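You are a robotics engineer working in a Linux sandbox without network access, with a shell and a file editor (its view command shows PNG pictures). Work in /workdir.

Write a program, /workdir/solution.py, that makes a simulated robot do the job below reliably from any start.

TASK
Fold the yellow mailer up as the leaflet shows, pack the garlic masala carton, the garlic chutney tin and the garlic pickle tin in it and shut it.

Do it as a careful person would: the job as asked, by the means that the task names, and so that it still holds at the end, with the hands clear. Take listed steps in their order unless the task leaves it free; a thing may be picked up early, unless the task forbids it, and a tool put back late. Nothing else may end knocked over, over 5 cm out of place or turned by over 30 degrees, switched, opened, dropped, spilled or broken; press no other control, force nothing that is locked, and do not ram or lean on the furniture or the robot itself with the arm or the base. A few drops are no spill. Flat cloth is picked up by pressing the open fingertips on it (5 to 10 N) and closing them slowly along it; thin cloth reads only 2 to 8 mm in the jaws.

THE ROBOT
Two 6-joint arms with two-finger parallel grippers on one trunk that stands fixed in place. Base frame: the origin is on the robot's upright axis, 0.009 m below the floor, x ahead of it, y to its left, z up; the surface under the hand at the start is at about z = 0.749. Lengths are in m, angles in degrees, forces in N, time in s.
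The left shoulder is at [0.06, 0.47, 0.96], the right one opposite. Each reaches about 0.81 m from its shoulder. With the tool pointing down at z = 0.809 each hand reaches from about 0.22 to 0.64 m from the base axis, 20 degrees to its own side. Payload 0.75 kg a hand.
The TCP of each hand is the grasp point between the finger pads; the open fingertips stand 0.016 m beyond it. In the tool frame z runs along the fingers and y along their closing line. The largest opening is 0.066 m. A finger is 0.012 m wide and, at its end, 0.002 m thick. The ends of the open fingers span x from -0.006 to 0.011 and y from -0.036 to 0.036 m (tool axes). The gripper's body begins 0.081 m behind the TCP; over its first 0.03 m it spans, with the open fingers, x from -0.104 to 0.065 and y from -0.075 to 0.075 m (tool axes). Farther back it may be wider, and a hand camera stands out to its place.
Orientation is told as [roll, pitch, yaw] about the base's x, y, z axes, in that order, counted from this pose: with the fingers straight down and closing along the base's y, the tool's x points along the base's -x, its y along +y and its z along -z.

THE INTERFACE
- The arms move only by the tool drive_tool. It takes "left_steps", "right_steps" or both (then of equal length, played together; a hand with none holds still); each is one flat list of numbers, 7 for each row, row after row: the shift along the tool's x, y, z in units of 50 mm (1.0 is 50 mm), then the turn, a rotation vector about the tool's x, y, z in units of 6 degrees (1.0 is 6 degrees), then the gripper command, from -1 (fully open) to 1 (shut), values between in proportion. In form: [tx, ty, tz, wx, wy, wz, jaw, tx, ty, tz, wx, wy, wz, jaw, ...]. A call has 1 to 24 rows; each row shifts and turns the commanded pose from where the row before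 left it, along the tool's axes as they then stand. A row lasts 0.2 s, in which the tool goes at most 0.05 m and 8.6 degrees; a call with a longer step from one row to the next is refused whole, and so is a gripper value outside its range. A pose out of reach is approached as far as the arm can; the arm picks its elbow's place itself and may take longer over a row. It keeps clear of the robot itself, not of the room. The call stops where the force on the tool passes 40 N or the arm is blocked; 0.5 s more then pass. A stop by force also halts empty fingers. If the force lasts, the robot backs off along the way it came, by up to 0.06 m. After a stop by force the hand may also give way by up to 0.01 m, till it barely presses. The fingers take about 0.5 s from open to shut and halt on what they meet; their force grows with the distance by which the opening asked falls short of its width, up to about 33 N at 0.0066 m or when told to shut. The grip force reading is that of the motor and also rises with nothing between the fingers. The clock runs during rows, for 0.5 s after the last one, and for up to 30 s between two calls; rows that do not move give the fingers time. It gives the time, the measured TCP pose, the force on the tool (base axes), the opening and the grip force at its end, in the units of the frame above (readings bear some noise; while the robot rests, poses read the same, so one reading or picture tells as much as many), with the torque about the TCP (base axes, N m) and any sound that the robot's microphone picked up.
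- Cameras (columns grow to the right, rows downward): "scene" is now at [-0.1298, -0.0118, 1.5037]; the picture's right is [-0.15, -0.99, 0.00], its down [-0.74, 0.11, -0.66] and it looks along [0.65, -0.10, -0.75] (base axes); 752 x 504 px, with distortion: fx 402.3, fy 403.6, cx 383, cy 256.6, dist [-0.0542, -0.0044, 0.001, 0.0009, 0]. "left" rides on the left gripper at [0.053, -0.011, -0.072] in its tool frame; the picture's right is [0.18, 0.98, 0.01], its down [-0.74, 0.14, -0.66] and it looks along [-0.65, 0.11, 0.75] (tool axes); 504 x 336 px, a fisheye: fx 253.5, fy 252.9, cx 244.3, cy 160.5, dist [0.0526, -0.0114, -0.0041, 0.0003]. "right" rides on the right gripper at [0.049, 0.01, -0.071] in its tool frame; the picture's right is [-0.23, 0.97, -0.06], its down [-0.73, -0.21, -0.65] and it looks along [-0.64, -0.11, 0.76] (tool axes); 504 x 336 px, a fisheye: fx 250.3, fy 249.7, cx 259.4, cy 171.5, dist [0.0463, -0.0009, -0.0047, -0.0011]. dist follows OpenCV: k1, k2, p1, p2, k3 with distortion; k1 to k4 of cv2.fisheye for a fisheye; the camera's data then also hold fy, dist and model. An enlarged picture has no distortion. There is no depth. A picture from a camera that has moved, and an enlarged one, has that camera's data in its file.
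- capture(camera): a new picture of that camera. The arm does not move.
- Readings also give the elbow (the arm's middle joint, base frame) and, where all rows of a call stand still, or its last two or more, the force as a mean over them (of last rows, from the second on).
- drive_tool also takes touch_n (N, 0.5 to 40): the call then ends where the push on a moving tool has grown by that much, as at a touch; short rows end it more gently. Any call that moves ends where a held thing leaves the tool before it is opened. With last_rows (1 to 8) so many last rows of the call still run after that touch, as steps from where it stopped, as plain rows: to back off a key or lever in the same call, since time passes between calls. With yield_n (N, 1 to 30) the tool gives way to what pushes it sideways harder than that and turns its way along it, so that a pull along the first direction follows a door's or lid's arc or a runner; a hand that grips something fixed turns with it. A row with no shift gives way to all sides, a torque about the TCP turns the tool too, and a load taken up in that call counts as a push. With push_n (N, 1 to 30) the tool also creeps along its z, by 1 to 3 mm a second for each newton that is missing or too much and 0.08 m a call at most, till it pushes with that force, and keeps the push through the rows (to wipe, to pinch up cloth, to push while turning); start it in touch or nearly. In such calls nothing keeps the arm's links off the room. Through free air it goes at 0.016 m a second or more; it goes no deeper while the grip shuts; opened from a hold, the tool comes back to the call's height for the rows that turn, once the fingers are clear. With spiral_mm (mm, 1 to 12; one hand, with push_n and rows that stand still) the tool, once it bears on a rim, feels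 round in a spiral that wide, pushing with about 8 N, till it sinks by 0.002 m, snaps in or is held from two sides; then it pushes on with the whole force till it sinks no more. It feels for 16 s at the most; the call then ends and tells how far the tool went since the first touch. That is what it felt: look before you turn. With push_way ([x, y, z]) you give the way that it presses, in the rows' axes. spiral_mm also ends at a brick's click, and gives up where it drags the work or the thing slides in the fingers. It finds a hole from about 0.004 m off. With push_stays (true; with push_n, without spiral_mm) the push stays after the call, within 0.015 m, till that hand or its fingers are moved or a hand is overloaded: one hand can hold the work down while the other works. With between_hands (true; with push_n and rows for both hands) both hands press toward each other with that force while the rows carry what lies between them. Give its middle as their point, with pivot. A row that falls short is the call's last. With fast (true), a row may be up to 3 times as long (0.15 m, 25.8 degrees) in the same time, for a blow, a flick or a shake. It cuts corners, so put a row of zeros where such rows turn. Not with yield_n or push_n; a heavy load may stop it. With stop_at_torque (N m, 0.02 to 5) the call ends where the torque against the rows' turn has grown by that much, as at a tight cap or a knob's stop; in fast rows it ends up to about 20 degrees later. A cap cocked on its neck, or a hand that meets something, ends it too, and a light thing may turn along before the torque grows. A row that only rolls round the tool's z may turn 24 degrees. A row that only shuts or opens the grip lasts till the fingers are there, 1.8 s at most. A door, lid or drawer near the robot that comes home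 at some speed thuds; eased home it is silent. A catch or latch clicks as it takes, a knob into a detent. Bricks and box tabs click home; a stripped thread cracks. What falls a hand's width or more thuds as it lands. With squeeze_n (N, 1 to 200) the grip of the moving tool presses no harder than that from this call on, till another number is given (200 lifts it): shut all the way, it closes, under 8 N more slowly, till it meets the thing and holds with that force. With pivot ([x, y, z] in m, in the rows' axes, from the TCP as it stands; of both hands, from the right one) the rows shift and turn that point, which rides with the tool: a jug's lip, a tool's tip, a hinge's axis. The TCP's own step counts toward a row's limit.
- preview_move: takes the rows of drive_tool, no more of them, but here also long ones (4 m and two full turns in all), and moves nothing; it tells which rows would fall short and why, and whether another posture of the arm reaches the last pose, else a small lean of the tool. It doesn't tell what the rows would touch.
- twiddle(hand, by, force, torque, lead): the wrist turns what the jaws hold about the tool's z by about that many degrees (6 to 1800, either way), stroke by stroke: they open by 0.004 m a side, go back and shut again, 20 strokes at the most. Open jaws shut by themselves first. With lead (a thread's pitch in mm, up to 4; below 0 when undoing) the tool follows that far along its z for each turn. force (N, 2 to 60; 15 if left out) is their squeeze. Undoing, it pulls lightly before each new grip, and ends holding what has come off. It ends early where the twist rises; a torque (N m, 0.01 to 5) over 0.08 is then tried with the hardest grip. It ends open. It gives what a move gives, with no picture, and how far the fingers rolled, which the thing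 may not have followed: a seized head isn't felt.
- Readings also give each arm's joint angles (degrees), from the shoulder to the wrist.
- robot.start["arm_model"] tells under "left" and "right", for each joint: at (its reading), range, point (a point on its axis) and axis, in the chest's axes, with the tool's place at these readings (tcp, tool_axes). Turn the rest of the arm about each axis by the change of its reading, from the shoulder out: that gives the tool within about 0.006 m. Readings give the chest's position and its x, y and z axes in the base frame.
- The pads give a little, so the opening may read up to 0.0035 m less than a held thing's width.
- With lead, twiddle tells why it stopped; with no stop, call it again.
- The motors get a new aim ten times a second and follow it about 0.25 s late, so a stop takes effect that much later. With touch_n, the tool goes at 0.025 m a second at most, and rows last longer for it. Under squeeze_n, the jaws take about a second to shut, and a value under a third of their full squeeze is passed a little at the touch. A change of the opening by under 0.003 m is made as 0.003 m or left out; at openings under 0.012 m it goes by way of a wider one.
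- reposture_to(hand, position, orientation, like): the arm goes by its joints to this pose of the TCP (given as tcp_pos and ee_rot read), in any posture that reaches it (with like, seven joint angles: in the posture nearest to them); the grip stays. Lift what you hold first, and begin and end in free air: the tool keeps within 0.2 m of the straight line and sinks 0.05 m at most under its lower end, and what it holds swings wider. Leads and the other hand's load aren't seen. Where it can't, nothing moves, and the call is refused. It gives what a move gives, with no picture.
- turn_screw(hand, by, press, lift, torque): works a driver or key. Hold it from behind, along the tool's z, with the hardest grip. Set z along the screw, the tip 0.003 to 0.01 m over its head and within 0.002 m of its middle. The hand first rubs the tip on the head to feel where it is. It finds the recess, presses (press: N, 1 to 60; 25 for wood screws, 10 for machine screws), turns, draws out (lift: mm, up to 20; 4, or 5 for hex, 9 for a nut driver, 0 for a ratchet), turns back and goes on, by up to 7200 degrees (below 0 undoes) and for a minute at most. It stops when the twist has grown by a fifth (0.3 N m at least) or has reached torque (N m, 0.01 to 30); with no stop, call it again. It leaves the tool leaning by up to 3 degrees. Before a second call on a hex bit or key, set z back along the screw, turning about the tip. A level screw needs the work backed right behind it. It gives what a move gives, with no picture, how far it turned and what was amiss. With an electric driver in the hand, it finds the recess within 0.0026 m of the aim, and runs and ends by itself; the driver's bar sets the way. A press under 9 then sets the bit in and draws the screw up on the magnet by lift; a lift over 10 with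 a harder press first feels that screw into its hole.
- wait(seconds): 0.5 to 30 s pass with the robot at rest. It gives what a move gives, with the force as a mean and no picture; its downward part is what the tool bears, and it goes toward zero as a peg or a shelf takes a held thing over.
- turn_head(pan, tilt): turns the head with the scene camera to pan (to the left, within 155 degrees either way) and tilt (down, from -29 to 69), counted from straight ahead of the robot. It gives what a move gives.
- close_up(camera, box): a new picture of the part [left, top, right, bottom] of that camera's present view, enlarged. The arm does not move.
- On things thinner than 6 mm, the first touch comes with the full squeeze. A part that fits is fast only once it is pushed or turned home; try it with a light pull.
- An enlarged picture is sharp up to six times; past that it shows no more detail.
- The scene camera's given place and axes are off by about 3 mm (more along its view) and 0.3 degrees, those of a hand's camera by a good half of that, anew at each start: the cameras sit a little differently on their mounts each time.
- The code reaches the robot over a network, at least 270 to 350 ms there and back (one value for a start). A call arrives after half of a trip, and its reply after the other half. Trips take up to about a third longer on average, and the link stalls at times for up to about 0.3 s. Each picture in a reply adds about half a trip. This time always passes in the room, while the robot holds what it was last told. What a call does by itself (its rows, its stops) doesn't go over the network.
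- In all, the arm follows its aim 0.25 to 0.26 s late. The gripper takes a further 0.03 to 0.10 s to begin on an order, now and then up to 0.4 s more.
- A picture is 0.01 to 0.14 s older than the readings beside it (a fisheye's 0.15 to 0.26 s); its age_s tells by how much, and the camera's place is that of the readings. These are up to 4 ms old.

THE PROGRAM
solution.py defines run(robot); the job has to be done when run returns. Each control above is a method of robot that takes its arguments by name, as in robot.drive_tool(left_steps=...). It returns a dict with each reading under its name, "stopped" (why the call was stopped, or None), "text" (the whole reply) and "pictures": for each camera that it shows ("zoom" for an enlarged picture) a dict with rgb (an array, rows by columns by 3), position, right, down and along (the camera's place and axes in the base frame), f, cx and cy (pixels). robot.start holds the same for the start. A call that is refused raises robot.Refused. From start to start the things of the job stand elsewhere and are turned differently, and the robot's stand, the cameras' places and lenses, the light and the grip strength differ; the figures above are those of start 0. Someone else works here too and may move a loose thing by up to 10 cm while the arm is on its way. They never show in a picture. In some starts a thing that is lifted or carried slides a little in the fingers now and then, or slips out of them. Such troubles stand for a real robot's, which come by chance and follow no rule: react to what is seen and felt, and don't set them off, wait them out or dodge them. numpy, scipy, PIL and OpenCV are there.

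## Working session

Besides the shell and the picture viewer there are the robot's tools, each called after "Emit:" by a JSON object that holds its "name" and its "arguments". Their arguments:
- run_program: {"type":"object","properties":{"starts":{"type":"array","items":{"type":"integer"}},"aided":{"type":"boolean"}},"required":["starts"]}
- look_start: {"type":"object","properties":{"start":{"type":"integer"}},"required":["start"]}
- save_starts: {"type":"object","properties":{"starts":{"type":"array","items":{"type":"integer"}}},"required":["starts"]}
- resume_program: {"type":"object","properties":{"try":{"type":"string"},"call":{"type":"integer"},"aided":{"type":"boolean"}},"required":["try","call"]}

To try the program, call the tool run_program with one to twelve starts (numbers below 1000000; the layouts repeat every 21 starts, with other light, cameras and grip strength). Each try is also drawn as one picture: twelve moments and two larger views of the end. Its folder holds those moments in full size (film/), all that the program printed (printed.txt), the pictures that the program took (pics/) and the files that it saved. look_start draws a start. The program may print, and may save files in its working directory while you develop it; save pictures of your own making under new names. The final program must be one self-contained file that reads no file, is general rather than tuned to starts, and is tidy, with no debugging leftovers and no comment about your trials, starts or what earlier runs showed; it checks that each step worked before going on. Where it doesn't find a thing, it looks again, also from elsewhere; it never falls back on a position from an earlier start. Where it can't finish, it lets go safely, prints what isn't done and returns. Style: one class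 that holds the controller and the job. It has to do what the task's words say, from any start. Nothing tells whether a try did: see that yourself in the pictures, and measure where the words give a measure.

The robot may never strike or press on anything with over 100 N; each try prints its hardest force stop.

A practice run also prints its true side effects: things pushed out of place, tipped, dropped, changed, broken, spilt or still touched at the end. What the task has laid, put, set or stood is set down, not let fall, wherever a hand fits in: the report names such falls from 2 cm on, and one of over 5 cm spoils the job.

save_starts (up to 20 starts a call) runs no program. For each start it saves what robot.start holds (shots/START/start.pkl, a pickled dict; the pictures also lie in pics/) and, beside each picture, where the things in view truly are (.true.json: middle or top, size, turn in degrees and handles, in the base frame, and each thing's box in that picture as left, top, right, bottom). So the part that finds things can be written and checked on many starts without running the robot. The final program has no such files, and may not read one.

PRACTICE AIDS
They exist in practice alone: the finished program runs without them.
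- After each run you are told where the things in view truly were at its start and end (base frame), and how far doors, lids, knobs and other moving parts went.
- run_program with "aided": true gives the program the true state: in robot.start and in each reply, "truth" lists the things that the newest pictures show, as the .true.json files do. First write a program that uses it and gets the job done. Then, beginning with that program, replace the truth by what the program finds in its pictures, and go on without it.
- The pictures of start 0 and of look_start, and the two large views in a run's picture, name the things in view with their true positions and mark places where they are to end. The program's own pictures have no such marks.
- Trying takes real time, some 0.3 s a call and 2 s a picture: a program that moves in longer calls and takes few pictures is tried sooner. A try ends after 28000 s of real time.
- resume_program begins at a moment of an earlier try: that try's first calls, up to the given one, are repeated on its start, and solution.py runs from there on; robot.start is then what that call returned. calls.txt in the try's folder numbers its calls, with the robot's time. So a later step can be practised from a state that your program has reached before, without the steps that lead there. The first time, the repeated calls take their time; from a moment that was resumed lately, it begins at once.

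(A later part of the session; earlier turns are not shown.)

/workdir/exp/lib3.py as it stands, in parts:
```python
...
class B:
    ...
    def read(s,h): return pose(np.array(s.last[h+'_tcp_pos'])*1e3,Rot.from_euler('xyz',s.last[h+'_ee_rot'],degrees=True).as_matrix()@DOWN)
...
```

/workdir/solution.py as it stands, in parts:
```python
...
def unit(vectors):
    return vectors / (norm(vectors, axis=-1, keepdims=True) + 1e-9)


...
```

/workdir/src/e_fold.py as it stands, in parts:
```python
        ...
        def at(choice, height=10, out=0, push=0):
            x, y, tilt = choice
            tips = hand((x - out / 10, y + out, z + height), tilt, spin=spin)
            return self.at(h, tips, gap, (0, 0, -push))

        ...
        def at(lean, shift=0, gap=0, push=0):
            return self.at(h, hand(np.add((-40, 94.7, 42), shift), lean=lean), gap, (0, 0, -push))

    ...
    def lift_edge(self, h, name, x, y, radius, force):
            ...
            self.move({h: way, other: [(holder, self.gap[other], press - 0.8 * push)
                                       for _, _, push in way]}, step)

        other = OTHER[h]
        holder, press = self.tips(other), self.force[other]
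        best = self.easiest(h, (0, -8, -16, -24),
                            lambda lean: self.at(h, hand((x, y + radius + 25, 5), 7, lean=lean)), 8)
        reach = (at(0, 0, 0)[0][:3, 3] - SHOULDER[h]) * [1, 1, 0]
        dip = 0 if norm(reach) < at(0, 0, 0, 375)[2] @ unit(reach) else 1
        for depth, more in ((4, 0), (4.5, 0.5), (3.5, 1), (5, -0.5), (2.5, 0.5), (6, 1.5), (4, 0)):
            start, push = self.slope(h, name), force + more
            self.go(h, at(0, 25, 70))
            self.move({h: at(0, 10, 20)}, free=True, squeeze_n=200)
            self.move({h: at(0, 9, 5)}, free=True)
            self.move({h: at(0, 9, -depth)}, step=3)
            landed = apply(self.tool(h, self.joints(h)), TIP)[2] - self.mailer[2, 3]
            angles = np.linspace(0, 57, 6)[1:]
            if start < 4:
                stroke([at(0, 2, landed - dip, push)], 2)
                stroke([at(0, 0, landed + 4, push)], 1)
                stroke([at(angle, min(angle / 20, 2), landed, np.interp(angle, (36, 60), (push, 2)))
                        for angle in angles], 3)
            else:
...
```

```bash
cd /workdir && python - <<'E'
p='src/e_fold.py'
s=open(p).read()
def sub(a,b):
    global s
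    assert s.count(a)==1,a
    s=s.replace(a,b)
sub("""        dip = 0 if norm(reach) < at(0, 0, 0, 375)[2] @ unit(reach) else 1
""","""        outward = at(0, 0, 0, 1)[2] @ unit(reach)
        dip, deepest = (0, 4) if norm(reach) < 375 * outward else (1, 6)
""")
sub("at(0, 9, -depth)","at(0, 9, -min(depth, deepest))")
open(p,'w').write(s)
E
python tools/build.py final; awk 'length>100' solution.py | wc -l; wc -l solution.py; python -m pyflakes solution.py 2>&1 | head; grep -nE "open\(|pickle|truth|debug" solution.py; rm -rf /tmp/src_099; cp -r src /tmp/src_099; cat src/c_eyes.py src/d_goods.py
```

```text
0
1560 solution.py
python3.13: No module named pyflakes
41:GOODS = {"pickle tin": (2, (48, 48, 24), (1, -1), 25),
    # ------------------------------------------------------------------ seeing the mailer

    def build_blank(self):
        """Sample the panels' edges on both faces and draw a map of the flat blank."""
        self.map = np.full((500, 500), 255, np.uint8)
        edges = []
        for k, (name, side) in enumerate(PARTS):
            half = np.array(PANELS[name][3], float)
            both = [half, half[::-1] * [1, -1]]
            loops = [both[side < 0] if PANELS[name][2] == 90 else np.vstack(both)]
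            cv2.fillPoly(self.map, [np.int32(np.round(loops[0] + [150, 250]))], k)
            if name == "base":
                loops += [(np.array(SLOT) * [x, y])[::x * y] for x in (1, -1) for y in (1, -1)]
            for loop in loops:
                for a, b in zip(loop, np.roll(loop, -1, 0)):
                    count, (x, y) = int(norm(b - a) // 4), unit(b - a)
                    edges += [[*a + (b - a) * (i + 0.5) / count, face, y, -x, 0, k]
                              for i in range(count) for face in (1.5, -1.5)]
        edges = np.array(edges)
        self.points, self.outward, self.owner = edges[:, :3], edges[:, 3:6], edges[:, 6].astype(int)
        self.cut = self.panel_at(self.points + 2 * self.outward) == 255

    def panel_at(self, points):
        cell = np.clip(np.round(points[..., :2] + [150, 250]), 0, 499).astype(int)
        return self.map[cell[..., 1], cell[..., 0]]

    def angles(self, h):
        return {name: self.folds[part(name, SIDE[h])] for name in PANELS}

    def slope(self, h, name):
        return np.degrees(np.arccos(min(frame(name, self.angles(h))[2, 2], 1)))

    def expect(self, h, **angles):
        for name, angle in angles.items():
            self.folds[part(name, SIDE[h])] = angle

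    def shape(self, place, folds):
        """The panels' frames and the edge samples in the base frame."""
        frames = [place]
        for (name, side), angle in zip(PARTS[1:], folds[1:]):
            frames.append(frames[part(PANELS[name][0], side)] @ crease(name, side, angle))
        frames = np.array(frames)
        own = frames[self.owner]
        return frames, np.einsum("nij,nj->ni", own[:, :3, :3], self.points) + own[:, :3, 3]

    def picture(self, camera, box=None):
        """A picture with its camera's true pose, its yellowness and what hides things in it."""
        if box is None:
            reply = self.robot.capture(camera=camera)
        else:
            reply = self.robot.close_up(camera=camera, box=box)
        view = dict(reply["pictures"][camera if box is None else "zoom"])
        view["pose"] = pose(np.array(view["position"]) * 1e3,
                            np.c_[view["right"], view["down"], view["along"]])
        if camera in SIDE:
            view["mount"] = inv(self.reading(camera)) @ view["pose"]
            view["pose"] = self.camera(camera, self.joints(camera), view["mount"])
        smooth = cv2.GaussianBlur(np.float32(view["rgb"]), (0, 0), 0.9)
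        yellow = np.maximum(smooth[..., 1] - smooth[..., 2], 0)
        view["yellow"] = yellow / max(np.percentile(yellow, 98), 30)
        view["arms"] = [self.balls(h, self.joints(h), self.width(h)) for h in SIDE]
        return view

    def camera(self, h, q, mount):
        return self.tool(h, q) @ nudge(self.errors[h][2]) @ mount

    def outline(self, view, place, folds):
        """The edge samples at which the yellow should end, their pixels and their normals."""
        frames, points = self.shape(place, folds)
        eye, axes = view["pose"][:3, 3], frames[self.owner, :3, :3]
        rays, ranges = unit(points - eye), norm(points - eye, axis=1)
        outward = np.einsum("nij,nj->ni", axes, self.outward)
        face = axes[:, :, 2] * self.points[:, 2:]
        pixels = project(view, points)
        seen = ((pixels > 6) & (pixels < np.array(view["yellow"].shape[::-1]) - 7)).all(1)
        if eye[0] < DECK[0]:
            seen &= eye[0] + rays[:, 0] * (DECK[1] - eye[2]) / rays[:, 2] > DECK[0] + 8
        for centres, radii in view["arms"]:
            along, away = rays @ (centres - eye).T, norm(centres - eye, axis=1)
            seen &= ~((away ** 2 - along ** 2 < (radii + 3) ** 2) & (along > radii + 10)
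                      & (along < ranges[:, None] + radii)).any(1)
        on_card, probes = np.zeros(len(points), bool), [points, points - face + 3 * outward]
        for k, back in enumerate(inv(frames)):
            start, ends = apply(back, eye), apply(back, probes)
            share = start[2] / (start[2] - ends[..., 2] + 1e-9)
            hit = self.panel_at(start + (ends - start) * share[..., None]) == k
            seen &= ~(hit[0] & (self.owner != k) & ((1 - share[0]) * ranges > 2))
            on_card |= hit[1]
        flank = (outward * rays).sum(1)
        flutes = self.cut & (flank < -0.35)
        seen &= np.where((face * rays).sum(1) < 0, flutes | ~on_card, flutes & on_card)
        dark = project(view, points + np.where(flank[:, None] < -0.35, -face, outward)) - pixels
        normals = unit(project(view, points + np.cross(outward, face)) - pixels)[:, ::-1] * [1, -1]
        normals *= np.sign((normals * dark).sum(1))[:, None]
        return seen, pixels[seen], normals[seen]

    def search(self, view, place, pivot, spread):
        """The mailer's best pose within a wide spread, by a shrinking random search."""
        seen = self.outline({**view, "arms": []}, place, self.folds)[0]
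        frames, points = self.shape(place, self.folds)
        outward = np.einsum("nij,nj->ni", frames[self.owner, :3, :3], self.outward)[seen][::2]
        points, shade = points[seen][::2] - pivot, np.log(view["yellow"] + 0.25)
        random = np.random.default_rng(0)
        tries = random.uniform(-1, 1, (6000, 6)) * spread
        for probe, scatter in ((14, 0.12), (10, 0.08), (7, 0.05), (5, 0.025), (3, 0)):
            turns, shifts = from_turn(tries[:, 3:]).transpose(0, 2, 1), pivot + tries[:, None, :3]
            light, dark = (sample(shade, project(view, (points + d * outward) @ turns + shifts))
                           for d in (-probe, probe))
            best = tries[np.argsort(-np.nansum(np.clip(light - dark, -0.45, 0.45), 1))[:20]]
            tries = np.repeat(best, 50, 0) + random.normal(size=(1000, 6)) * spread * scatter
        return nudge(best[0], pivot) @ place

    def align(self, view, place, folds, pivot, spread):
        """Pull the model's edges onto the picture's.

        Gives the pose, the folds, the share of edges that were met and the fit's covariance.
        """
        loose = np.flatnonzero(spread)
        prior, change = np.diag(np.r_[spread[loose], 0.5] ** -2.0), np.zeros(len(spread))

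        def state(x):
            return nudge(x, pivot) @ place, folds + x[6:]

        for reach in (14, 9, 6, 4, 3, 2.5):
            seen, pixels, normals = self.outline(view, *state(change))
            offsets, contrast = find_edges(view["yellow"], pixels, normals, reach)
            moved = [project(view, self.shape(*state(change + d))[1][seen])
                     for d in np.eye(len(change))[loose] * 0.1]
            slopes = np.c_[((moved - pixels) * normals).sum(2).T / 0.1, np.ones(len(pixels))]
            step = np.zeros(len(prior))
            for _ in range(6):
                miss = offsets - slopes @ step
                weight = np.clip(contrast / 0.08 - 0.5, 0, 1) / (1 + (4 * miss / reach) ** 2) / 2
                cover = inv(slopes.T * weight @ slopes + prior)
                step = cover @ (slopes.T @ (weight * offsets) - prior @ np.r_[change[loose], 0])
            change[loose] += step[:-1]
        met = ((abs(miss) < 1.5) & (contrast > 0.06)).sum() / max(len(miss), 60)
        return *state(change), met, cover

    def scan(self, view, h, shapes):
        """Of these sets of fold angles, take the one whose edges the picture shows best."""
        def score(shape):
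            self.expect(h, **shape)
            _, pixels, normals = self.outline(view, self.mailer, self.folds)
            offsets, contrast = find_edges(view["yellow"], pixels, normals, 5)
            return (np.clip(contrast / 0.08 - 0.5, 0, 1) * (1 - (offsets / 6) ** 2) - 0.45).sum()

        self.expect(h, **max(shapes, key=score))

    def zoom(self, border):
        """A close-up of the mailer and of a border round it, in pixels."""
        pixels = project(self.scene, self.shape(self.mailer, self.folds)[1])
        corners = [pixels.min(0) - border, pixels.max(0) + border]
        corners = np.clip(corners, 0, self.scene["yellow"].shape[::-1])
        return self.picture("scene", [int(x) for x in corners.ravel()])

    def look(self, h=LEFT, *choices, height=0, **unsure):
        """Measure the mailer's pose and folds; true if it lies about where it was thought to.

        Each choice is a list of shapes to pick from; so is a fold named with a range of angles.
        """
        before, expected, fits = self.mailer, self.folds.copy(), []
        choices += tuple([{name: angle} for angle in range(low, high + 1, 4)]
                         for name, (low, high) in unsure.items())
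        spread = np.r_[8, 8, height, 0, 0, 3, 0, np.where(abs(self.folds[1:]) > 4, 4, 1.5)]
        for attempt in range(3):
            if attempt:
                self.mailer = self.search(self.zoom(90), before, before[:3, 3],
                                          np.array([80, 80, 0, 0, 0, 20]) * (attempt + 0.5))
            view, pivot = self.zoom(22), self.mailer[:3, 3]
            if choices:
                self.mailer = self.align(view, self.mailer, self.folds, pivot, spread)[0]
            for shapes in choices:
                self.scan(view, h, shapes)
                spread[[6 + part(name, SIDE[h]) for name in shapes[0]]] = 8
            fits.append(self.align(view, self.mailer, self.folds, pivot, spread))
            if fits[-1][2] > 0.6:
                break
        place, folds, met, _ = max(fits, key=lambda fit: fit[2])
        if met < (0.6 if height else 0.45):
            self.mailer, self.folds = before, expected
            raise RuntimeError("the mailer is not in the shape that it should have")
        self.mailer, self.folds, self.seen_folds = place, folds, folds.copy()
        return steps_between(before, place, 12, 5) < 1

    def find_blank(self):
        """Find the flat blank, and the table's height from its size in the picture."""
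        for pan in (0, 30, -30):
            self.reply = self.robot.turn_head(pan=pan, tilt=52)
            self.scene = self.picture("scene")
            guess = pose(rot("z", pan) @ [340, 0, 745], rot("z", pan))
            self.mailer = self.search(self.scene, guess, guess[:3, 3], [140, 200, 0, 0, 0, 55])
            try:
                self.look(height=30)
                return self.look(height=5)
            except RuntimeError:
                continue
        raise RuntimeError("the mailer is not to be seen")

    # ------------------------------------------------------------------ calibrating the arms

    def sighting(self, h, spread):
        """A hand camera's pose over the blank as its picture shows it, or None."""
        view, q = self.picture(h), self.joints(h)
        pivot = self.tool(h, q)[:3, 3]
        place = self.search(view, self.mailer, pivot, np.repeat(spread, 3))
        loose = np.r_[np.repeat([20, 8], 3), np.zeros(len(PARTS))]
        place, _, met, cover = self.align(view, place, self.folds, pivot, loose)
        if met < 0.6:
            return None
        noise = cover[:6, :6] + np.diag(np.repeat([0.4, 0.1], 3) ** 2)
        return {"joints": q, "mount": view["mount"], "view": view,
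                "tool": self.mailer @ inv(place) @ view["pose"] @ inv(view["mount"]),
                "weight": inv(np.linalg.cholesky(noise))}

    @staticmethod
    def camera_shift(views):
        """How far a hand camera sits off its given place, from the open fingers' outlines."""
        red = np.mean([view["rgb"][..., 0] for view in views], 0) / 120
        view = {**views[0], "pose": np.mean([view["mount"] for view in views], 0)}
        shift = np.zeros(3)
        edges = np.array([np.linspace(*(edge * [1, side, 1])[::side], 10)
                          for side in (1, -1) for edge in FINGER_EDGES])

        def misses(x, ends, normals, clear):
            off = project(view, edges - x).reshape(-1, 2) - ends
            return np.r_[(off * normals).sum(1)[clear], 0.2 * x]

        for reach in (12, 6, 3, 2):
            pixels = project(view, edges - shift)
            normals = (unit(np.gradient(pixels, axis=1))[..., ::-1] * [-1, 1]).reshape(-1, 2)
            offsets, contrast = find_edges(red, pixels.reshape(-1, 2), normals, reach)
            ends = pixels.reshape(-1, 2) + normals * offsets[:, None]
            shift = least_squares(misses, shift, loss="cauchy", f_scale=reach / 5,
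                                  args=(ends, normals, contrast > 0.06)).x
        return shift

    def fit_errors(self, h, sightings):
        """Find the errors of an arm's joints, stand and camera that explain its sightings."""
        likely = np.zeros((3, 6))
        likely[2, :3] = self.camera_shift([seen["view"] for seen in sightings])
        spread = np.array([[2, 1.5, 1.5, 3, 3, 3], [6, 6, 6, 0.4, 0.4, 0.4],
                           [0.3, 0.3, 0.4, 0.2, 0.2, 0.2]])

        def misses(x):
            self.errors[h] = x.reshape(3, 6)
            off = [seen["weight"] @ difference(self.camera(h, seen["joints"], np.eye(4)),
                                               seen["tool"]) for seen in sightings]
            return np.r_[np.ravel(off), ((self.errors[h] - likely) / spread).ravel()]

        fit = least_squares(misses, self.errors[h].ravel(), loss="soft_l1", f_scale=2, ftol=1e-4)
        self.errors[h] = fit.x.reshape(3, 6)

    def calibrate(self, h):
        """Look at the flat blank with a hand's camera from many sides and fit the arm's errors."""
        stations = [((70, 110, 120), 12, 110, -20), ((100, 150, 70), 5, 90, 10),
                    ((30, 120, 70), 40, 100, 0), ((110, 170, 60), 25, 30, -40),
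                    ((20, 190, 50), 8, 90, -90), ((20, 20, 45), 20, 90, -80),
                    ((150, 110, 55), 35, 130, -110), ((130, 90, 50), 18, 150, -190)]
        sightings, seen = [], None
        for (x, y, z), tilt, toward, spin in stations * 2:
            x, y, z = self.mailer[:3, 3] * [0.7, 0.8 * SIDE[h], 1] + [x + 100, y, z]
            tips = self.at(h, hand((x, y, z + 40 * (not sightings)), tilt, toward, spin),
                           mailer=np.eye(4))[0]
            if self.margin(h, tips) < 3:
                continue
            self.swing({h: [self.solve(h, tips)]}, OPEN)
            self.move({h: self.by(h, (0, 0, -4))}, free=True)
            if not seen:
                self.look()
            seen = self.sighting(h, (8, 3) if sightings else (20, 8))
< truncated lines 276-277 >
...ngs.append(seen)
                self.fit_errors(h, sightings)
            if len(sightings) == len(stations):
                break
        self.move({h: self.by(h, (0, 0, 60))})
        self.home(h)
        if len(sightings) < 5:
            raise RuntimeError(f"the {h} hand's camera does not make out the blank")

    # ------------------------------------------------------------------ the table and the goods

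    def from_above(self, view, image, centre, half, height):
        """An image of the view, laid on a level plane, and the places of its cells."""
        axes = [np.arange(c - r, c + r, max(half) / 200) for c, r in zip(centre, half)]
        places = np.stack(np.meshgrid(*axes, self.mailer[2, 3] + height), -1)[:, :, 0]
        return sample(np.float32(image), project(view, places)), places

    @staticmethod
    def patches(mask, places):
        """Convex outlines and areas of the patches of a mask from above."""
        cell, mask = places[0, 1, 0] - places[0, 0, 0], np.uint8(mask)
        for kind, size in ((cv2.MORPH_CLOSE, 3), (cv2.MORPH_OPEN, 4)):
            mask = cv2.morphologyEx(mask, kind, np.ones((int(size / cell) * 2 + 1,) * 2))
        contours = cv2.findContours(mask, cv2.RETR_EXTERNAL, cv2.CHAIN_APPROX_SIMPLE)[0]
        return [(places[tuple(cv2.convexHull(contour)[:, 0].T[::-1])],
                 cv2.contourArea(contour) * cell ** 2) for contour in contours]

    def find_table(self):
        """The table runs along its wood's grain and comes at least as near as the blank."""
        red, _ = self.from_above(self.scene, self.scene["rgb"][..., 0], (480, 0), (220, 480), 0)
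        dy, dx = np.gradient(cv2.GaussianBlur(np.log(np.nan_to_num(red) + 10), (0, 0), 1.5))
        grain = cv2.blur(np.dstack([dx * dx - dy * dy, 2 * dx * dy]), (21, 21))
        votes, bins = np.histogram(bearing(grain[..., 0], grain[..., 1]) / 2, 50, (-50, 50))
        square = pose(self.mailer[:3, 3], rot("z", bins[votes.argmax()] + 1))
        blank = apply(inv(square) @ self.mailer, self.points)
        self.table = square @ pose((blank[:, 0].min(), 0, 0))

    def find_leaflet(self):
        """The leaflet's foot is the long near edge of the white patch behind the blank."""
        centre = self.mailer[:3, 3]
        white, places = self.from_above(self.scene, self.scene["rgb"].min(2),
                                        centre[:2] + [400, 0], (250, 480), 0)
        behind = abs(norm(places - centre, axis=2) - 445) < 115
        mask = white > np.nanpercentile(white[behind], [15, 97]).mean()
        feet = [(norm(b - a), (a + b) / 2, bearing(*(rot("z", 90) @ (b - a))[:2]))
                for hull, area in self.patches(mask, places) if area > 15000
                for a, b in zip(hull, np.roll(hull, -1, 0))]
        feet = [foot for foot in feet if abs(foot[2]) < 50 and norm(foot[1] - centre) < 560]
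        if feet:
            _, middle, direction = max(feet, key=lambda foot: foot[0])
            self.leaflet = pose(middle, rot("z", direction))

    def work_place(self, h, x, y, yaw, flat=False):
        """A pose for the mailer near the wished one, on the table and short of the leaflet.

        It gives way to the table's edge along a circle round the hand's shoulder.
        """
        place = pose((x, y * SIDE[h], self.mailer[2, 3]), rot("z", yaw * SIDE[h]))
        bearers = [(x, y * side, 0) for x, y in ((-60, 100), (-25, 165)) for side in (1, -1)]
        over = max(0, -apply(inv(self.table) @ place, bearers)[:, 0].min())
        inward, around = self.table[:3, 0], rot("z", 25 * SIDE[h])[:, 0]
        place = pose(around * over / max(around @ inward, 0.5)) @ place
        if flat and self.leaflet is not None:
            over = max(0, apply(inv(self.leaflet) @ place, self.points)[:, 0].max() + 12)
            place = pose(-inward * over) @ place
        return place

    def spot(self, name, view, centre, half):
        """Note a good's place and direction, if the picture shows it in that area."""
        channel, (*size, height) = GOODS[name][:2]
        rivals, least = TINTS[channel]
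        rgb = cv2.GaussianBlur(np.float32(view["rgb"]), (0, 0), 0.8) + 8
        own, places = self.from_above(view, rgb[..., channel], centre, half, height - 1.5)
        tint = np.log(own / sample(rgb[..., rivals].max(2), project(view, places)))
        if channel == 0:  # wood is reddish itself
            tint -= np.median(np.r_[tint[tint > 0.1], np.zeros(tint.size // 12)]) + 0.19
        eye, found = view["pose"][:3, 3], []
        for level, glare in ((0, np.inf), (0.12, np.inf), (0.25, np.inf), (0, 215), (0, 195)):
            for hull, area in self.patches((tint > level) | (own > glare), places):
                foot = eye + (hull - eye) * (1 + height / (eye[2] - hull[0, 2]))
                top, both = cv2.intersectConvexConvex(*np.float32([hull[:, :2], foot[:, :2]]))
                if top > 400 and area < 8000:
                    middle, sides, yaw = cv2.minAreaRect(both)
                    colour = np.nanpercentile(tint[norm(places[..., :2] - middle, axis=2) < 35], 92)
                    if min(sides) > 14 and max(sides) < 100 and colour > max(least, level + 0.12):
                        doubt = 20 + abs(np.sort(sides) - size).sum() + 8 * (glare < np.inf)
                        found.append((colour ** 2 / doubt, middle, sides, yaw))
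        if found:
            _, middle, sides, yaw = max(found)
            across = sides[0] < sides[1]
            if max(sides) < 1.25 * min(sides) and name in self.goods:
                across = cos(2 * (yaw - heading(self.goods[name]))) < 0
            self.goods[name] = pose((*middle, self.mailer[2, 3] - 1.5), rot("z", yaw + 90 * across))
        return bool(found)

    def balanced(self, view):
        """A view of the head's camera without its colour cast, which shows on the grey deck."""
        x, y = np.int32(project(view, np.linspace((120, -120, DECK[1]), (120, 120, DECK[1])))).T
        grey = view["rgb"][y, x].mean(0) + 1
        return {**view, "rgb": view["rgb"] * grey.mean() / grey}

    def find_goods(self, *names):
        """Look for goods with the head's camera, then with the hands', first along the deck."""
        self.home(LEFT, RIGHT)
        view = self.balanced(self.picture("scene"))
        missing = [name for name in names if not self.spot(name, view, (480, 0), (300, 600))
                   or self.goods[name][0, 3] < DECK[0] + 65]
        for x, y, lean, ahead in ((320, 400, 25, 300), (320, 200, 25, 300), (460, 280, 45, 570)):
            for h in SIDE:
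                if missing:
                    above = hand((x, y, self.mailer[2, 3] + 270), spin=-170, lean=lean)
                    self.go(h, self.at(h, above, OPEN, mailer=np.eye(4)))
                    view, area = self.picture(h), ((ahead, y * SIDE[h]), (200, 0.7 * x))
                    missing = [name for name in missing if not self.spot(name, view, *area)]
                    self.home(h)
        if missing:
            raise RuntimeError(f"the {missing[0]} is not to be seen")

    @staticmethod
    def before(tips, up=0):
        """The pose from which a grasp is aimed."""
        return pose((0, 0, up)) @ tips @ pose((10, 0, -60))

    def grasp(self, name, place, leans):
        """The most comfortable grasp of a good: its margin, the hand and the fingertips' pose."""
        options = []
        h = LEFT if place[1, 3] > 0 else RIGHT
        for lean in leans:
            for yaw in range(0, 360, 180 if name == CARTON else 20):
                tips = place @ pose(axes=rot("z", yaw)) @ hand((0, 0, 9), spin=180, lean=lean)
                margin = min(self.margin(h, stage)
                             for stage in (tips, self.before(tips), self.before(tips, 40)))
                ease = min(margin, 12) - abs(lean) / 10 - abs(self.solve(h, tips, 1)[5] + 70) / 60
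                options.append((ease, margin, h, tips))
        return max(options, key=lambda option: option[0])[1:]

    def take(self, name, leans):
        """Pick a good up across its width, aiming by the hand's camera; gives the hand."""
        for _ in range(8):
            margin, h, tips = self.grasp(name, self.goods[name], leans)
            if margin < 1:
                self.rake(h, name)
                continue
            self.go(h, (self.before(tips, 40), OPEN))
            for _ in range(4):
                self.move({h: (self.before(tips), OPEN, np.zeros(3))}, free=True)
                last = self.goods[name]
                if not self.spot(name, self.picture(h), last[:2, 3], (140, 140)):
                    break
                now = self.goods[name]
                twist = ((heading(now) - heading(last) + 90) % 180 - 90) * (name == CARTON)
                tips = nudge(np.r_[(now - last)[:3, 3], 0, 0, twist], last[:3, 3]) @ tips
                if self.margin(h, tips) < -2 or abs(self.solve(h, tips) - self.want[h]).max() > 70:
                    break
                if norm((now - last)[:3, 3]) < 8 and abs(twist) < 12:
                    self.move({h: (tips @ pose((0, 0, -26)), OPEN, np.zeros(3))}, free=True)
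                    self.move({h: (tips, OPEN, np.zeros(3))}, step=9, free=True)
                    self.move({h: self.by(h, gap=0)}, still=3, squeeze_n=12)
                    if self.has_good(h):
                        return h
                    self.move({h: self.by(h, gap=OPEN)}, still=2)
            self.move({h: self.by(h, (0, 0, 60))})
            self.find_goods(name)
        raise RuntimeError(f"the {name} cannot be picked up")

    def rake(self, h, name):
        """Draw a good that is too far off to be grasped toward the arm's shoulder."""
        def at(x, z):
            targets = [(outward @ hand((x, 0, z), lean=lean), 36, np.zeros(3))
                       for lean in range(20, 56)]
            return self.easiest(h, targets, lambda target: target, 8)

        place = self.goods[name][:3, 3]
        outward = pose(place, rot("z", bearing(*(place - SHOULDER[h])[:2])))
        for x, z in ((62, 9), (52, 9), (38, 12), (20, 14)):
            if self.margin(h, at(x, z)[0], 36) > -1:
                self.go(h, at(x - 42, 100))
                self.move({h: [at(x, 45), *(at(x - back, z) for back in (0, 30, 60, 90, 80)),
                               at(x - 80, 100)]}, step=12)
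                return self.find_goods(name)
        raise RuntimeError(f"the {name} is out of reach")

    def has_good(self, h):
        return self.width(h) > 12

    def put_down(self, h):
        """Open the fingers a little and draw them off the good."""
        self.move({h: self.by(h, gap=min(OPEN, self.width(h) + 7))}, still=3)
        self.move({h: self.by(h, (0, 0, 30))}, step=8, squeeze_n=200)

    def set_aside(self, names, areas):
        """Set the goods aside that lie in these areas: (pose, length, right edge, left edge)."""
        def room(points):
            local = [(*apply(inv(place), points).T, *sizes) for place, *sizes in areas]
            return np.min([np.max([x - length, right - y, y - left], 0)
                           for x, y, _, length, right, left in local], 0)

        def handy(place, name):
            return self.grasp(name, place, GOODS[name][3:])[0] > 4

        grid = np.array([(x, y, self.mailer[2, 3] - 1.5)
                         for x in range(280, 690, 15) for y in range(-540, 541, 15)])
        x, y, _ = apply(inv(self.table), grid).T
        grid = grid[(x > 45) & (abs(y + 40) < 560) & (room(grid) > -20)]
        if self.leaflet is not None:
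            x, y, _ = apply(inv(self.leaflet), grid).T
            grid = grid[(x < -110) | (abs(y) > 330)]
        for name, least in ((name, least) for least in (25, 25, -10) for name in names):
            place = self.goods[name]
            if room(place[:3, 3]) > least and handy(place, name):
                continue
            h = self.take(name, (0, -15, -30, -45, 20))
            place, grip = self.goods[name], self.tips(h)
            here = place[:3, 3]
            others = [good[:3, 3] for other, good in self.goods.items() if other != name]
            free = grid[norm(grid[:, None] - others, axis=2).min(1) > 90]
            effort = norm(free - here, axis=1) + 20 * np.maximum(42 - room(free), 0)
            motions = (nudge(np.r_[point - here, 0, 0, twist], here)
                       for point in free[np.argsort(effort)] for twist in (0, 35, -35, 70, -70))
            motion = next((motion for motion in motions
                           if all(self.margin(h, blend(grip, motion @ grip, share)) > 5 * share
                                  for share in np.arange(1, 0, -0.1))
                           and handy(motion @ place, name)), np.eye(4))
            self.move({h: [(pose((0, 0, 36)) @ tips, 0, np.zeros(3))
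                           for tips in (grip, motion @ grip)]}, step=18, free=True)
            if self.has_good(h):
                self.move({h: self.by(h, (0, 0, -37))}, step=8)
                self.put_down(h)
            self.move({h: self.by(h, (0, 0, 60))})
            self.find_goods(name)

    def stow(self, h, name):
        """Set the held good down in the tray, where the wings and the flap will miss it.

        The first tin is slid up to the back wall, and the second one up to the first.
        """
        def at(x, y, z):
            return self.mailer @ hand((x, y, z + 10.5), spin=180, lean=lean), 0, np.zeros(3)

        _, _, (ahead, side), lean = GOODS[name]
        half, taken = self.width(h) / 2 + 1, self.by(h)
        self.move({h: self.by(h, (0, 0, 80))})
        lifted = self.want[h]
        self.swing({h: [self.solve(h, at(-25, 280 * SIDE[h], 85)[0])]})
        if not self.look():
            self.swing({h: [lifted]})
            self.move({h: taken}, step=10)
            self.put_down(h)
            return self.move({h: self.by(h, (0, 0, 60))})
        y = side * (58 - half)
        land, stay = {1: (52 - half, 60 - half), 0: (6, 6),
                      -1: (-1.5 - self.filled / 2, 62 - half - self.filled)}[ahead]
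        if ahead > 0:
            self.filled = self.width(h)
        if self.has_good(h):
            self.move({h: [at(-20, y, 85), at(np.clip(land, -20, 12), y, 70), at(land, y, 33)]},
                      step=20, free=True)
        if self.has_good(h):
            self.move({h: [at(land, y, -1), at(stay, y, -1)]}, step=5)
            self.put_down(h)
        self.move({h: self.by(h, (-12, 0, 65))})
        self.leave(h)
        return self.look()

    def pack(self, name):
        for _ in range(5):
            self.relocate(self.work_place(LEFT, 356, 0, 0), (10, 6))
            self.find_goods(name)
            if (abs(apply(inv(self.mailer), self.goods[name][:3, 3]))[:2] < [55, 80]).all():
                return
            self.set_aside([name], [(self.mailer, 999, -225, 225)])
            self.stow(self.take(name, GOODS[name][3:]), name)
        raise RuntimeError(f"the {name} is not in the mailer")
```

Emit:
{"name": "run_program", "arguments": {"starts": [103,104,105,106,107,108,109,110,111,112,118,119]}}

```text
start 103: the program ran to its end; ended at 1437 s after 573 calls; force stops 0; side effects: none; picture: runs/099_start103/film.png
truly, at the start (base frame, m): yellow mailer middle [0.337, -0.009, 0.742], turned -94.0 degrees; garlic masala carton middle [0.586, 0.274, 0.751], turned -152.0 degrees; yellow mailer inside top [0.341, -0.009, 0.743], turned -94.0 degrees; garlic chutney tin middle [0.577, -0.268, 0.75], turned 57.0 degrees; garlic pickle tin middle [0.426, -0.25, 0.753], turned 45.0 degrees; yellow mailer left outer wall middle [0.347, 0.121, 0.742], turned to 0.0 degrees (shut 90.0, open 0.0); yellow mailer left wall top middle [0.35, 0.156, 0.742], turned to 0.0 degrees (shut 90.0, open 0.0); yellow mailer left front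 ear middle [0.255, 0.12, 0.742], turned to -0.0 degrees (shut 90.0, open 0.0); yellow mailer left back ear middle [0.438, 0.106, 0.742], turned to 0.0 degrees (shut 90.0, open 0.0); yellow mailer front wall middle [0.245, -0.002, 0.742], turned to 0.0 degrees (shut 90.0, open 0.0); yellow mailer left inner wall middle [0.353, 0.19, 0.742], turned to 0.0 degrees (shut 90.0, open 0.0); yellow mailer back wall middle [0.43, -0.016, 0.742], turned to -0.0 degrees (shut 90.0, open 0.0); yellow mailer right outer wall middle [0.327, -0.138, 0.742], turned to 0.0 degrees (shut 90.0, open 0.0); yellow mailer right wall top middle [0.325, -0.173, 0.742], turned to 0.0 degrees (shut 90.0, open 0.0); yellow mailer right inner wall middle [0.322, -0.207, 0.742], turned to 0.0 degrees (shut 90.0, open 0.0); yellow mailer right front ear middle [0.237, -0.124, 0.742], turned to -0.0 degrees (shut 90.0, open 0.0)
truly, at the end (base frame, m): yellow mailer middle [0.351, -0.002, 0.742], turned -74.0 degrees; garlic masala carton middle [0.345, 0.032, 0.754], turned -165.0 degrees; yellow mailer right wall top middle [0.376, -0.093, 0.805], turned to 89.1 degrees (shut 90.0, open 0.0); yellow mailer right front ear middle [0.343, -0.103, 0.772], turned to 89.5 degrees (shut 90.0, open 0.0); yellow mailer right outer wall middle [0.377, -0.097, 0.774], turned to 89.6 degrees (shut 90.0, open 0.0); yellow mailer right lid wing middle [0.375, -0.086, 0.779], turned to 89.1 degrees (shut 90.0, open 0.0); yellow mailer right inner wall middle [0.375, -0.09, 0.774], turned to 90.2 degrees (shut 90.0, open 0.0); yellow mailer front wall middle [0.291, -0.018, 0.773], turned to 89.4 degrees (shut 90.0, open 0.0); yellow mailer tuck flap middle [0.294, -0.018, 0.772], turned to 88.4 degrees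 (shut 90.0, open 0.0); yellow mailer lid middle [0.351, -0.002, 0.803], turned to 91.2 degrees (shut 90.0, open 0.0)
truly, parts that move: yellow mailer left outer wall turns from 90 (shut) to 0 (open) degrees: 0 at the start, -1.1 to 90.4 on the way, 89.6 at the end; yellow mailer left wall top turns from 90 (shut) to 0 (open) degrees: 0 at the start, -0.1 to 99.3 on the way, 89.2 at the end; yellow mailer left front ear turns from 90 (shut) to 0 (open) degrees: -0 at the start, -23.7 to 136 on the way, 89.5 at the end; yellow mailer left back ear turns from 90 (shut) to 0 (open) degrees: 0 at the start, -7.5 to 134 on the way, 89.5 at the end; yellow mailer front wall turns from 90 (shut) to 0 (open) degrees: 0 at the start, 0 to 144.6 on the way, 89.4 at the end; yellow mailer left inner wall turns from 90 (shut) to 0 (open) degrees: 0 at the start, -0.2 to 101.8 on the way, 90.1 at the end; yellow mailer back wall turns from 90 (shut) to 0 (open) degrees: -0 at the start, -0.2 to 143.5 on the way, 91 at the end; yellow mailer right outer wall turns from 90 (shut) to 0 (open) degrees: 0 at the start, -1.5 to 90.4 on the way, 89.6 at the end

start 104: the program ran to its end; ended at 1490 s after 593 calls; force stops 0; side effects: none; picture: runs/099_start104/film.png
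truly, at the start (base frame, m): yellow mailer middle [0.304, -0.019, 0.734], turned -95.0 degrees; garlic masala carton middle [0.513, 0.333, 0.742], turned -36.0 degrees; yellow mailer inside top [0.308, -0.02, 0.736], turned -95.0 degrees; garlic chutney tin middle [0.609, -0.267, 0.743], turned -13.0 degrees; garlic pickle tin middle [0.458, -0.389, 0.744], turned 168.0 degrees; yellow mailer left outer wall middle [0.315, 0.11, 0.734], turned to 0.0 degrees (shut 90.0, open 0.0); yellow mailer left wall top middle [0.318, 0.145, 0.734], turned to 0.0 degrees (shut 90.0, open 0.0); yellow mailer left back ear middle [0.406, 0.095, 0.734], turned to 0.0 degrees (shut 90.0, open 0.0); yellow mailer left inner wall middle [0.321, 0.179, 0.734], turned to 0.0 degrees (shut 90.0, open 0.0); yellow mailer left front ear middle [0.223, 0.111, 0.734], turned to -0.0 degrees (shut 90.0, open 0.0); yellow mailer back wall middle [0.397, -0.027, 0.734], turned to -0.0 degrees (shut 90.0, open 0.0); yellow mailer left lid wing middle [0.498, 0.075, 0.734], turned to 0.0 degrees (shut 90.0, open 0.0); yellow mailer front wall middle [0.211, -0.011, 0.734], turned to 0.0 degrees (shut 90.0, open 0.0); yellow mailer right inner wall middle [0.286, -0.218, 0.734], turned to 0.0 degrees (shut 90.0, open 0.0); yellow mailer right wall top middle [0.289, -0.184, 0.734], turned to 0.0 degrees (shut 90.0, open 0.0); yellow mailer right back ear middle [0.384, -0.149, 0.734], turned to 0.0 degrees (shut 90.0, open 0.0)
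truly, at the end (base frame, m): yellow mailer middle [0.363, -0.003, 0.734], turned -75.0 degrees; garlic masala carton middle [0.36, 0.033, 0.745], turned -165.0 degrees; yellow mailer right wall top middle [0.388, -0.095, 0.797], turned to 89.0 degrees (shut 90.0, open 0.0); yellow mailer right outer wall middle [0.389, -0.098, 0.766], turned to 89.6 degrees (shut 90.0, open 0.0); yellow mailer right lid wing middle [0.386, -0.087, 0.772], turned to 89.4 degrees (shut 90.0, open 0.0); yellow mailer right inner wall middle [0.387, -0.092, 0.766], turned to 90.4 degrees (shut 90.0, open 0.0); yellow mailer front wall middle [0.303, -0.02, 0.766], turned to 89.4 degrees (shut 90.0, open 0.0); yellow mailer tuck flap middle [0.306, -0.019, 0.765], turned to 88.3 degrees (shut 90.0, open 0.0); yellow mailer lid middle [0.363, -0.003, 0.795], turned to 91.3 degrees (shut 90.0, open 0.0)
truly, parts that move: yellow mailer left outer wall turns from 90 (shut) to 0 (open) degrees: 0 at the start, -2.5 to 90.4 on the way, 89.6 at the end; yellow mailer left wall top turns from 90 (shut) to 0 (open) degrees: 0 at the start, 0 to 98.1 on the way, 90.5 at the end; yellow mailer left back ear turns from 90 (shut) to 0 (open) degrees: 0 at the start, -2.2 to 134.5 on the way, 89.5 at the end; yellow mailer left inner wall turns from 90 (shut) to 0 (open) degrees: 0 at the start, -0.1 to 109.1 on the way, 88.8 at the end; yellow mailer left front ear turns from 90 (shut) to 0 (open) degrees: -0 at the start, -15 to 135.1 on the way, 89.5 at the end; yellow mailer back wall turns from 90 (shut) to 0 (open) degrees: -0 at the start, -0.1 to 143 on the way, 90.9 at the end; yellow mailer left lid wing turns from 90 (shut) to 0 (open) degrees: 0 at the start, -0.6 to 147.6 on the way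, 89.1 at the end; yellow mailer front wall turns from 90 (shut) to 0 (open) degrees: 0 at the start, 0 to 142.3 on the way, 89.4 at the end

start 105: the program ran to its end; ended at 1502 s after 596 calls; force stops 0; side effects: none; picture: runs/099_start105/film.png
truly, at the start (base frame, m): yellow mailer middle [0.385, -0.125, 0.751], turned -104.0 degrees; garlic masala carton middle [0.431, -0.356, 0.758], turned 136.0 degrees; yellow mailer inside top [0.388, -0.126, 0.752], turned -104.0 degrees; garlic chutney tin middle [0.655, 0.153, 0.759], turned -22.0 degrees; garlic pickle tin middle [0.251, -0.498, 0.761], turned -156.0 degrees; yellow mailer left front ear middle [0.326, 0.017, 0.751], turned to -0.0 degrees (shut 90.0, open 0.0); yellow mailer left outer wall middle [0.417, 0.001, 0.751], turned to 0.0 degrees (shut 90.0, open 0.0); yellow mailer left wall top middle [0.425, 0.035, 0.751], turned to 0.0 degrees (shut 90.0, open 0.0); yellow mailer left inner wall middle [0.434, 0.068, 0.751], turned to 0.0 degrees (shut 90.0, open 0.0); yellow mailer front wall middle [0.295, -0.102, 0.751], turned to 0.0 degrees (shut 90.0, open 0.0); yellow mailer left back ear middle [0.504, -0.029, 0.751], turned to 0.0 degrees (shut 90.0, open 0.0); yellow mailer right inner wall middle [0.335, -0.318, 0.751], turned to 0.0 degrees (shut 90.0, open 0.0); yellow mailer right wall top middle [0.344, -0.284, 0.751], turned to 0.0 degrees (shut 90.0, open 0.0); yellow mailer right back ear middle [0.443, -0.266, 0.751], turned to 0.0 degrees (shut 90.0, open 0.0); yellow mailer right outer wall middle [0.352, -0.251, 0.751], turned to 0.0 degrees (shut 90.0, open 0.0); yellow mailer back wall middle [0.475, -0.148, 0.751], turned to -0.0 degrees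 (shut 90.0, open 0.0)
truly, at the end (base frame, m): yellow mailer middle [0.351, -0.002, 0.751], turned -75.0 degrees; garlic chutney tin middle [0.341, -0.039, 0.762], turned -13.0 degrees; yellow mailer right wall top middle [0.375, -0.095, 0.814], turned to 89.8 degrees (shut 90.0, open 0.0); yellow mailer right lid wing middle [0.373, -0.087, 0.791], turned to 89.3 degrees (shut 90.0, open 0.0); yellow mailer right outer wall middle [0.376, -0.098, 0.782], turned to 89.6 degrees (shut 90.0, open 0.0); yellow mailer right inner wall middle [0.374, -0.091, 0.783], turned to 89.6 degrees (shut 90.0, open 0.0); yellow mailer tuck flap middle [0.294, -0.017, 0.786], turned to 90.8 degrees (shut 90.0, open 0.0); yellow mailer front wall middle [0.292, -0.018, 0.782], turned to 89.4 degrees (shut 90.0, open 0.0); yellow mailer lid middle [0.352, -0.002, 0.814], turned to 88.8 degrees (shut 90.0, open 0.0); yellow mailer back wall middle [0.41, 0.013, 0.782], turned to 90.8 degrees (shut 90.0, open 0.0)
truly, parts that move: yellow mailer left front ear turns from 90 (shut) to 0 (open) degrees: -0 at the start, -23.1 to 135.5 on the way, 89.5 at the end; yellow mailer left outer wall turns from 90 (shut) to 0 (open) degrees: 0 at the start, -2.1 to 90.4 on the way, 89.6 at the end; yellow mailer left wall top turns from 90 (shut) to 0 (open) degrees: 0 at the start, 0 to 99.1 on the way, 89.2 at the end; yellow mailer left inner wall turns from 90 (shut) to 0 (open) degrees: 0 at the start, -0.3 to 104.6 on the way, 90.2 at the end; yellow mailer front wall turns from 90 (shut) to 0 (open) degrees: 0 at the start, 0 to 144.8 on the way, 89.4 at the end; yellow mailer left back ear turns from 90 (shut) to 0 (open) degrees: 0 at the start, -8.1 to 134 on the way, 89.5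 at the end; yellow mailer right inner wall turns from 90 (shut) to 0 (open) degrees: 0 at the start, 0 to 102 on the way, 89.6 at the end; yellow mailer right wall top turns from 90 (shut) to 0 (open) degrees: 0 at the start, 0 to 98 on the way, 89.8 at the end

start 106: the program ran to its end; ended at 1516 s after 619 calls; force stops 0; side effects: none; picture: runs/099_start106/film.png
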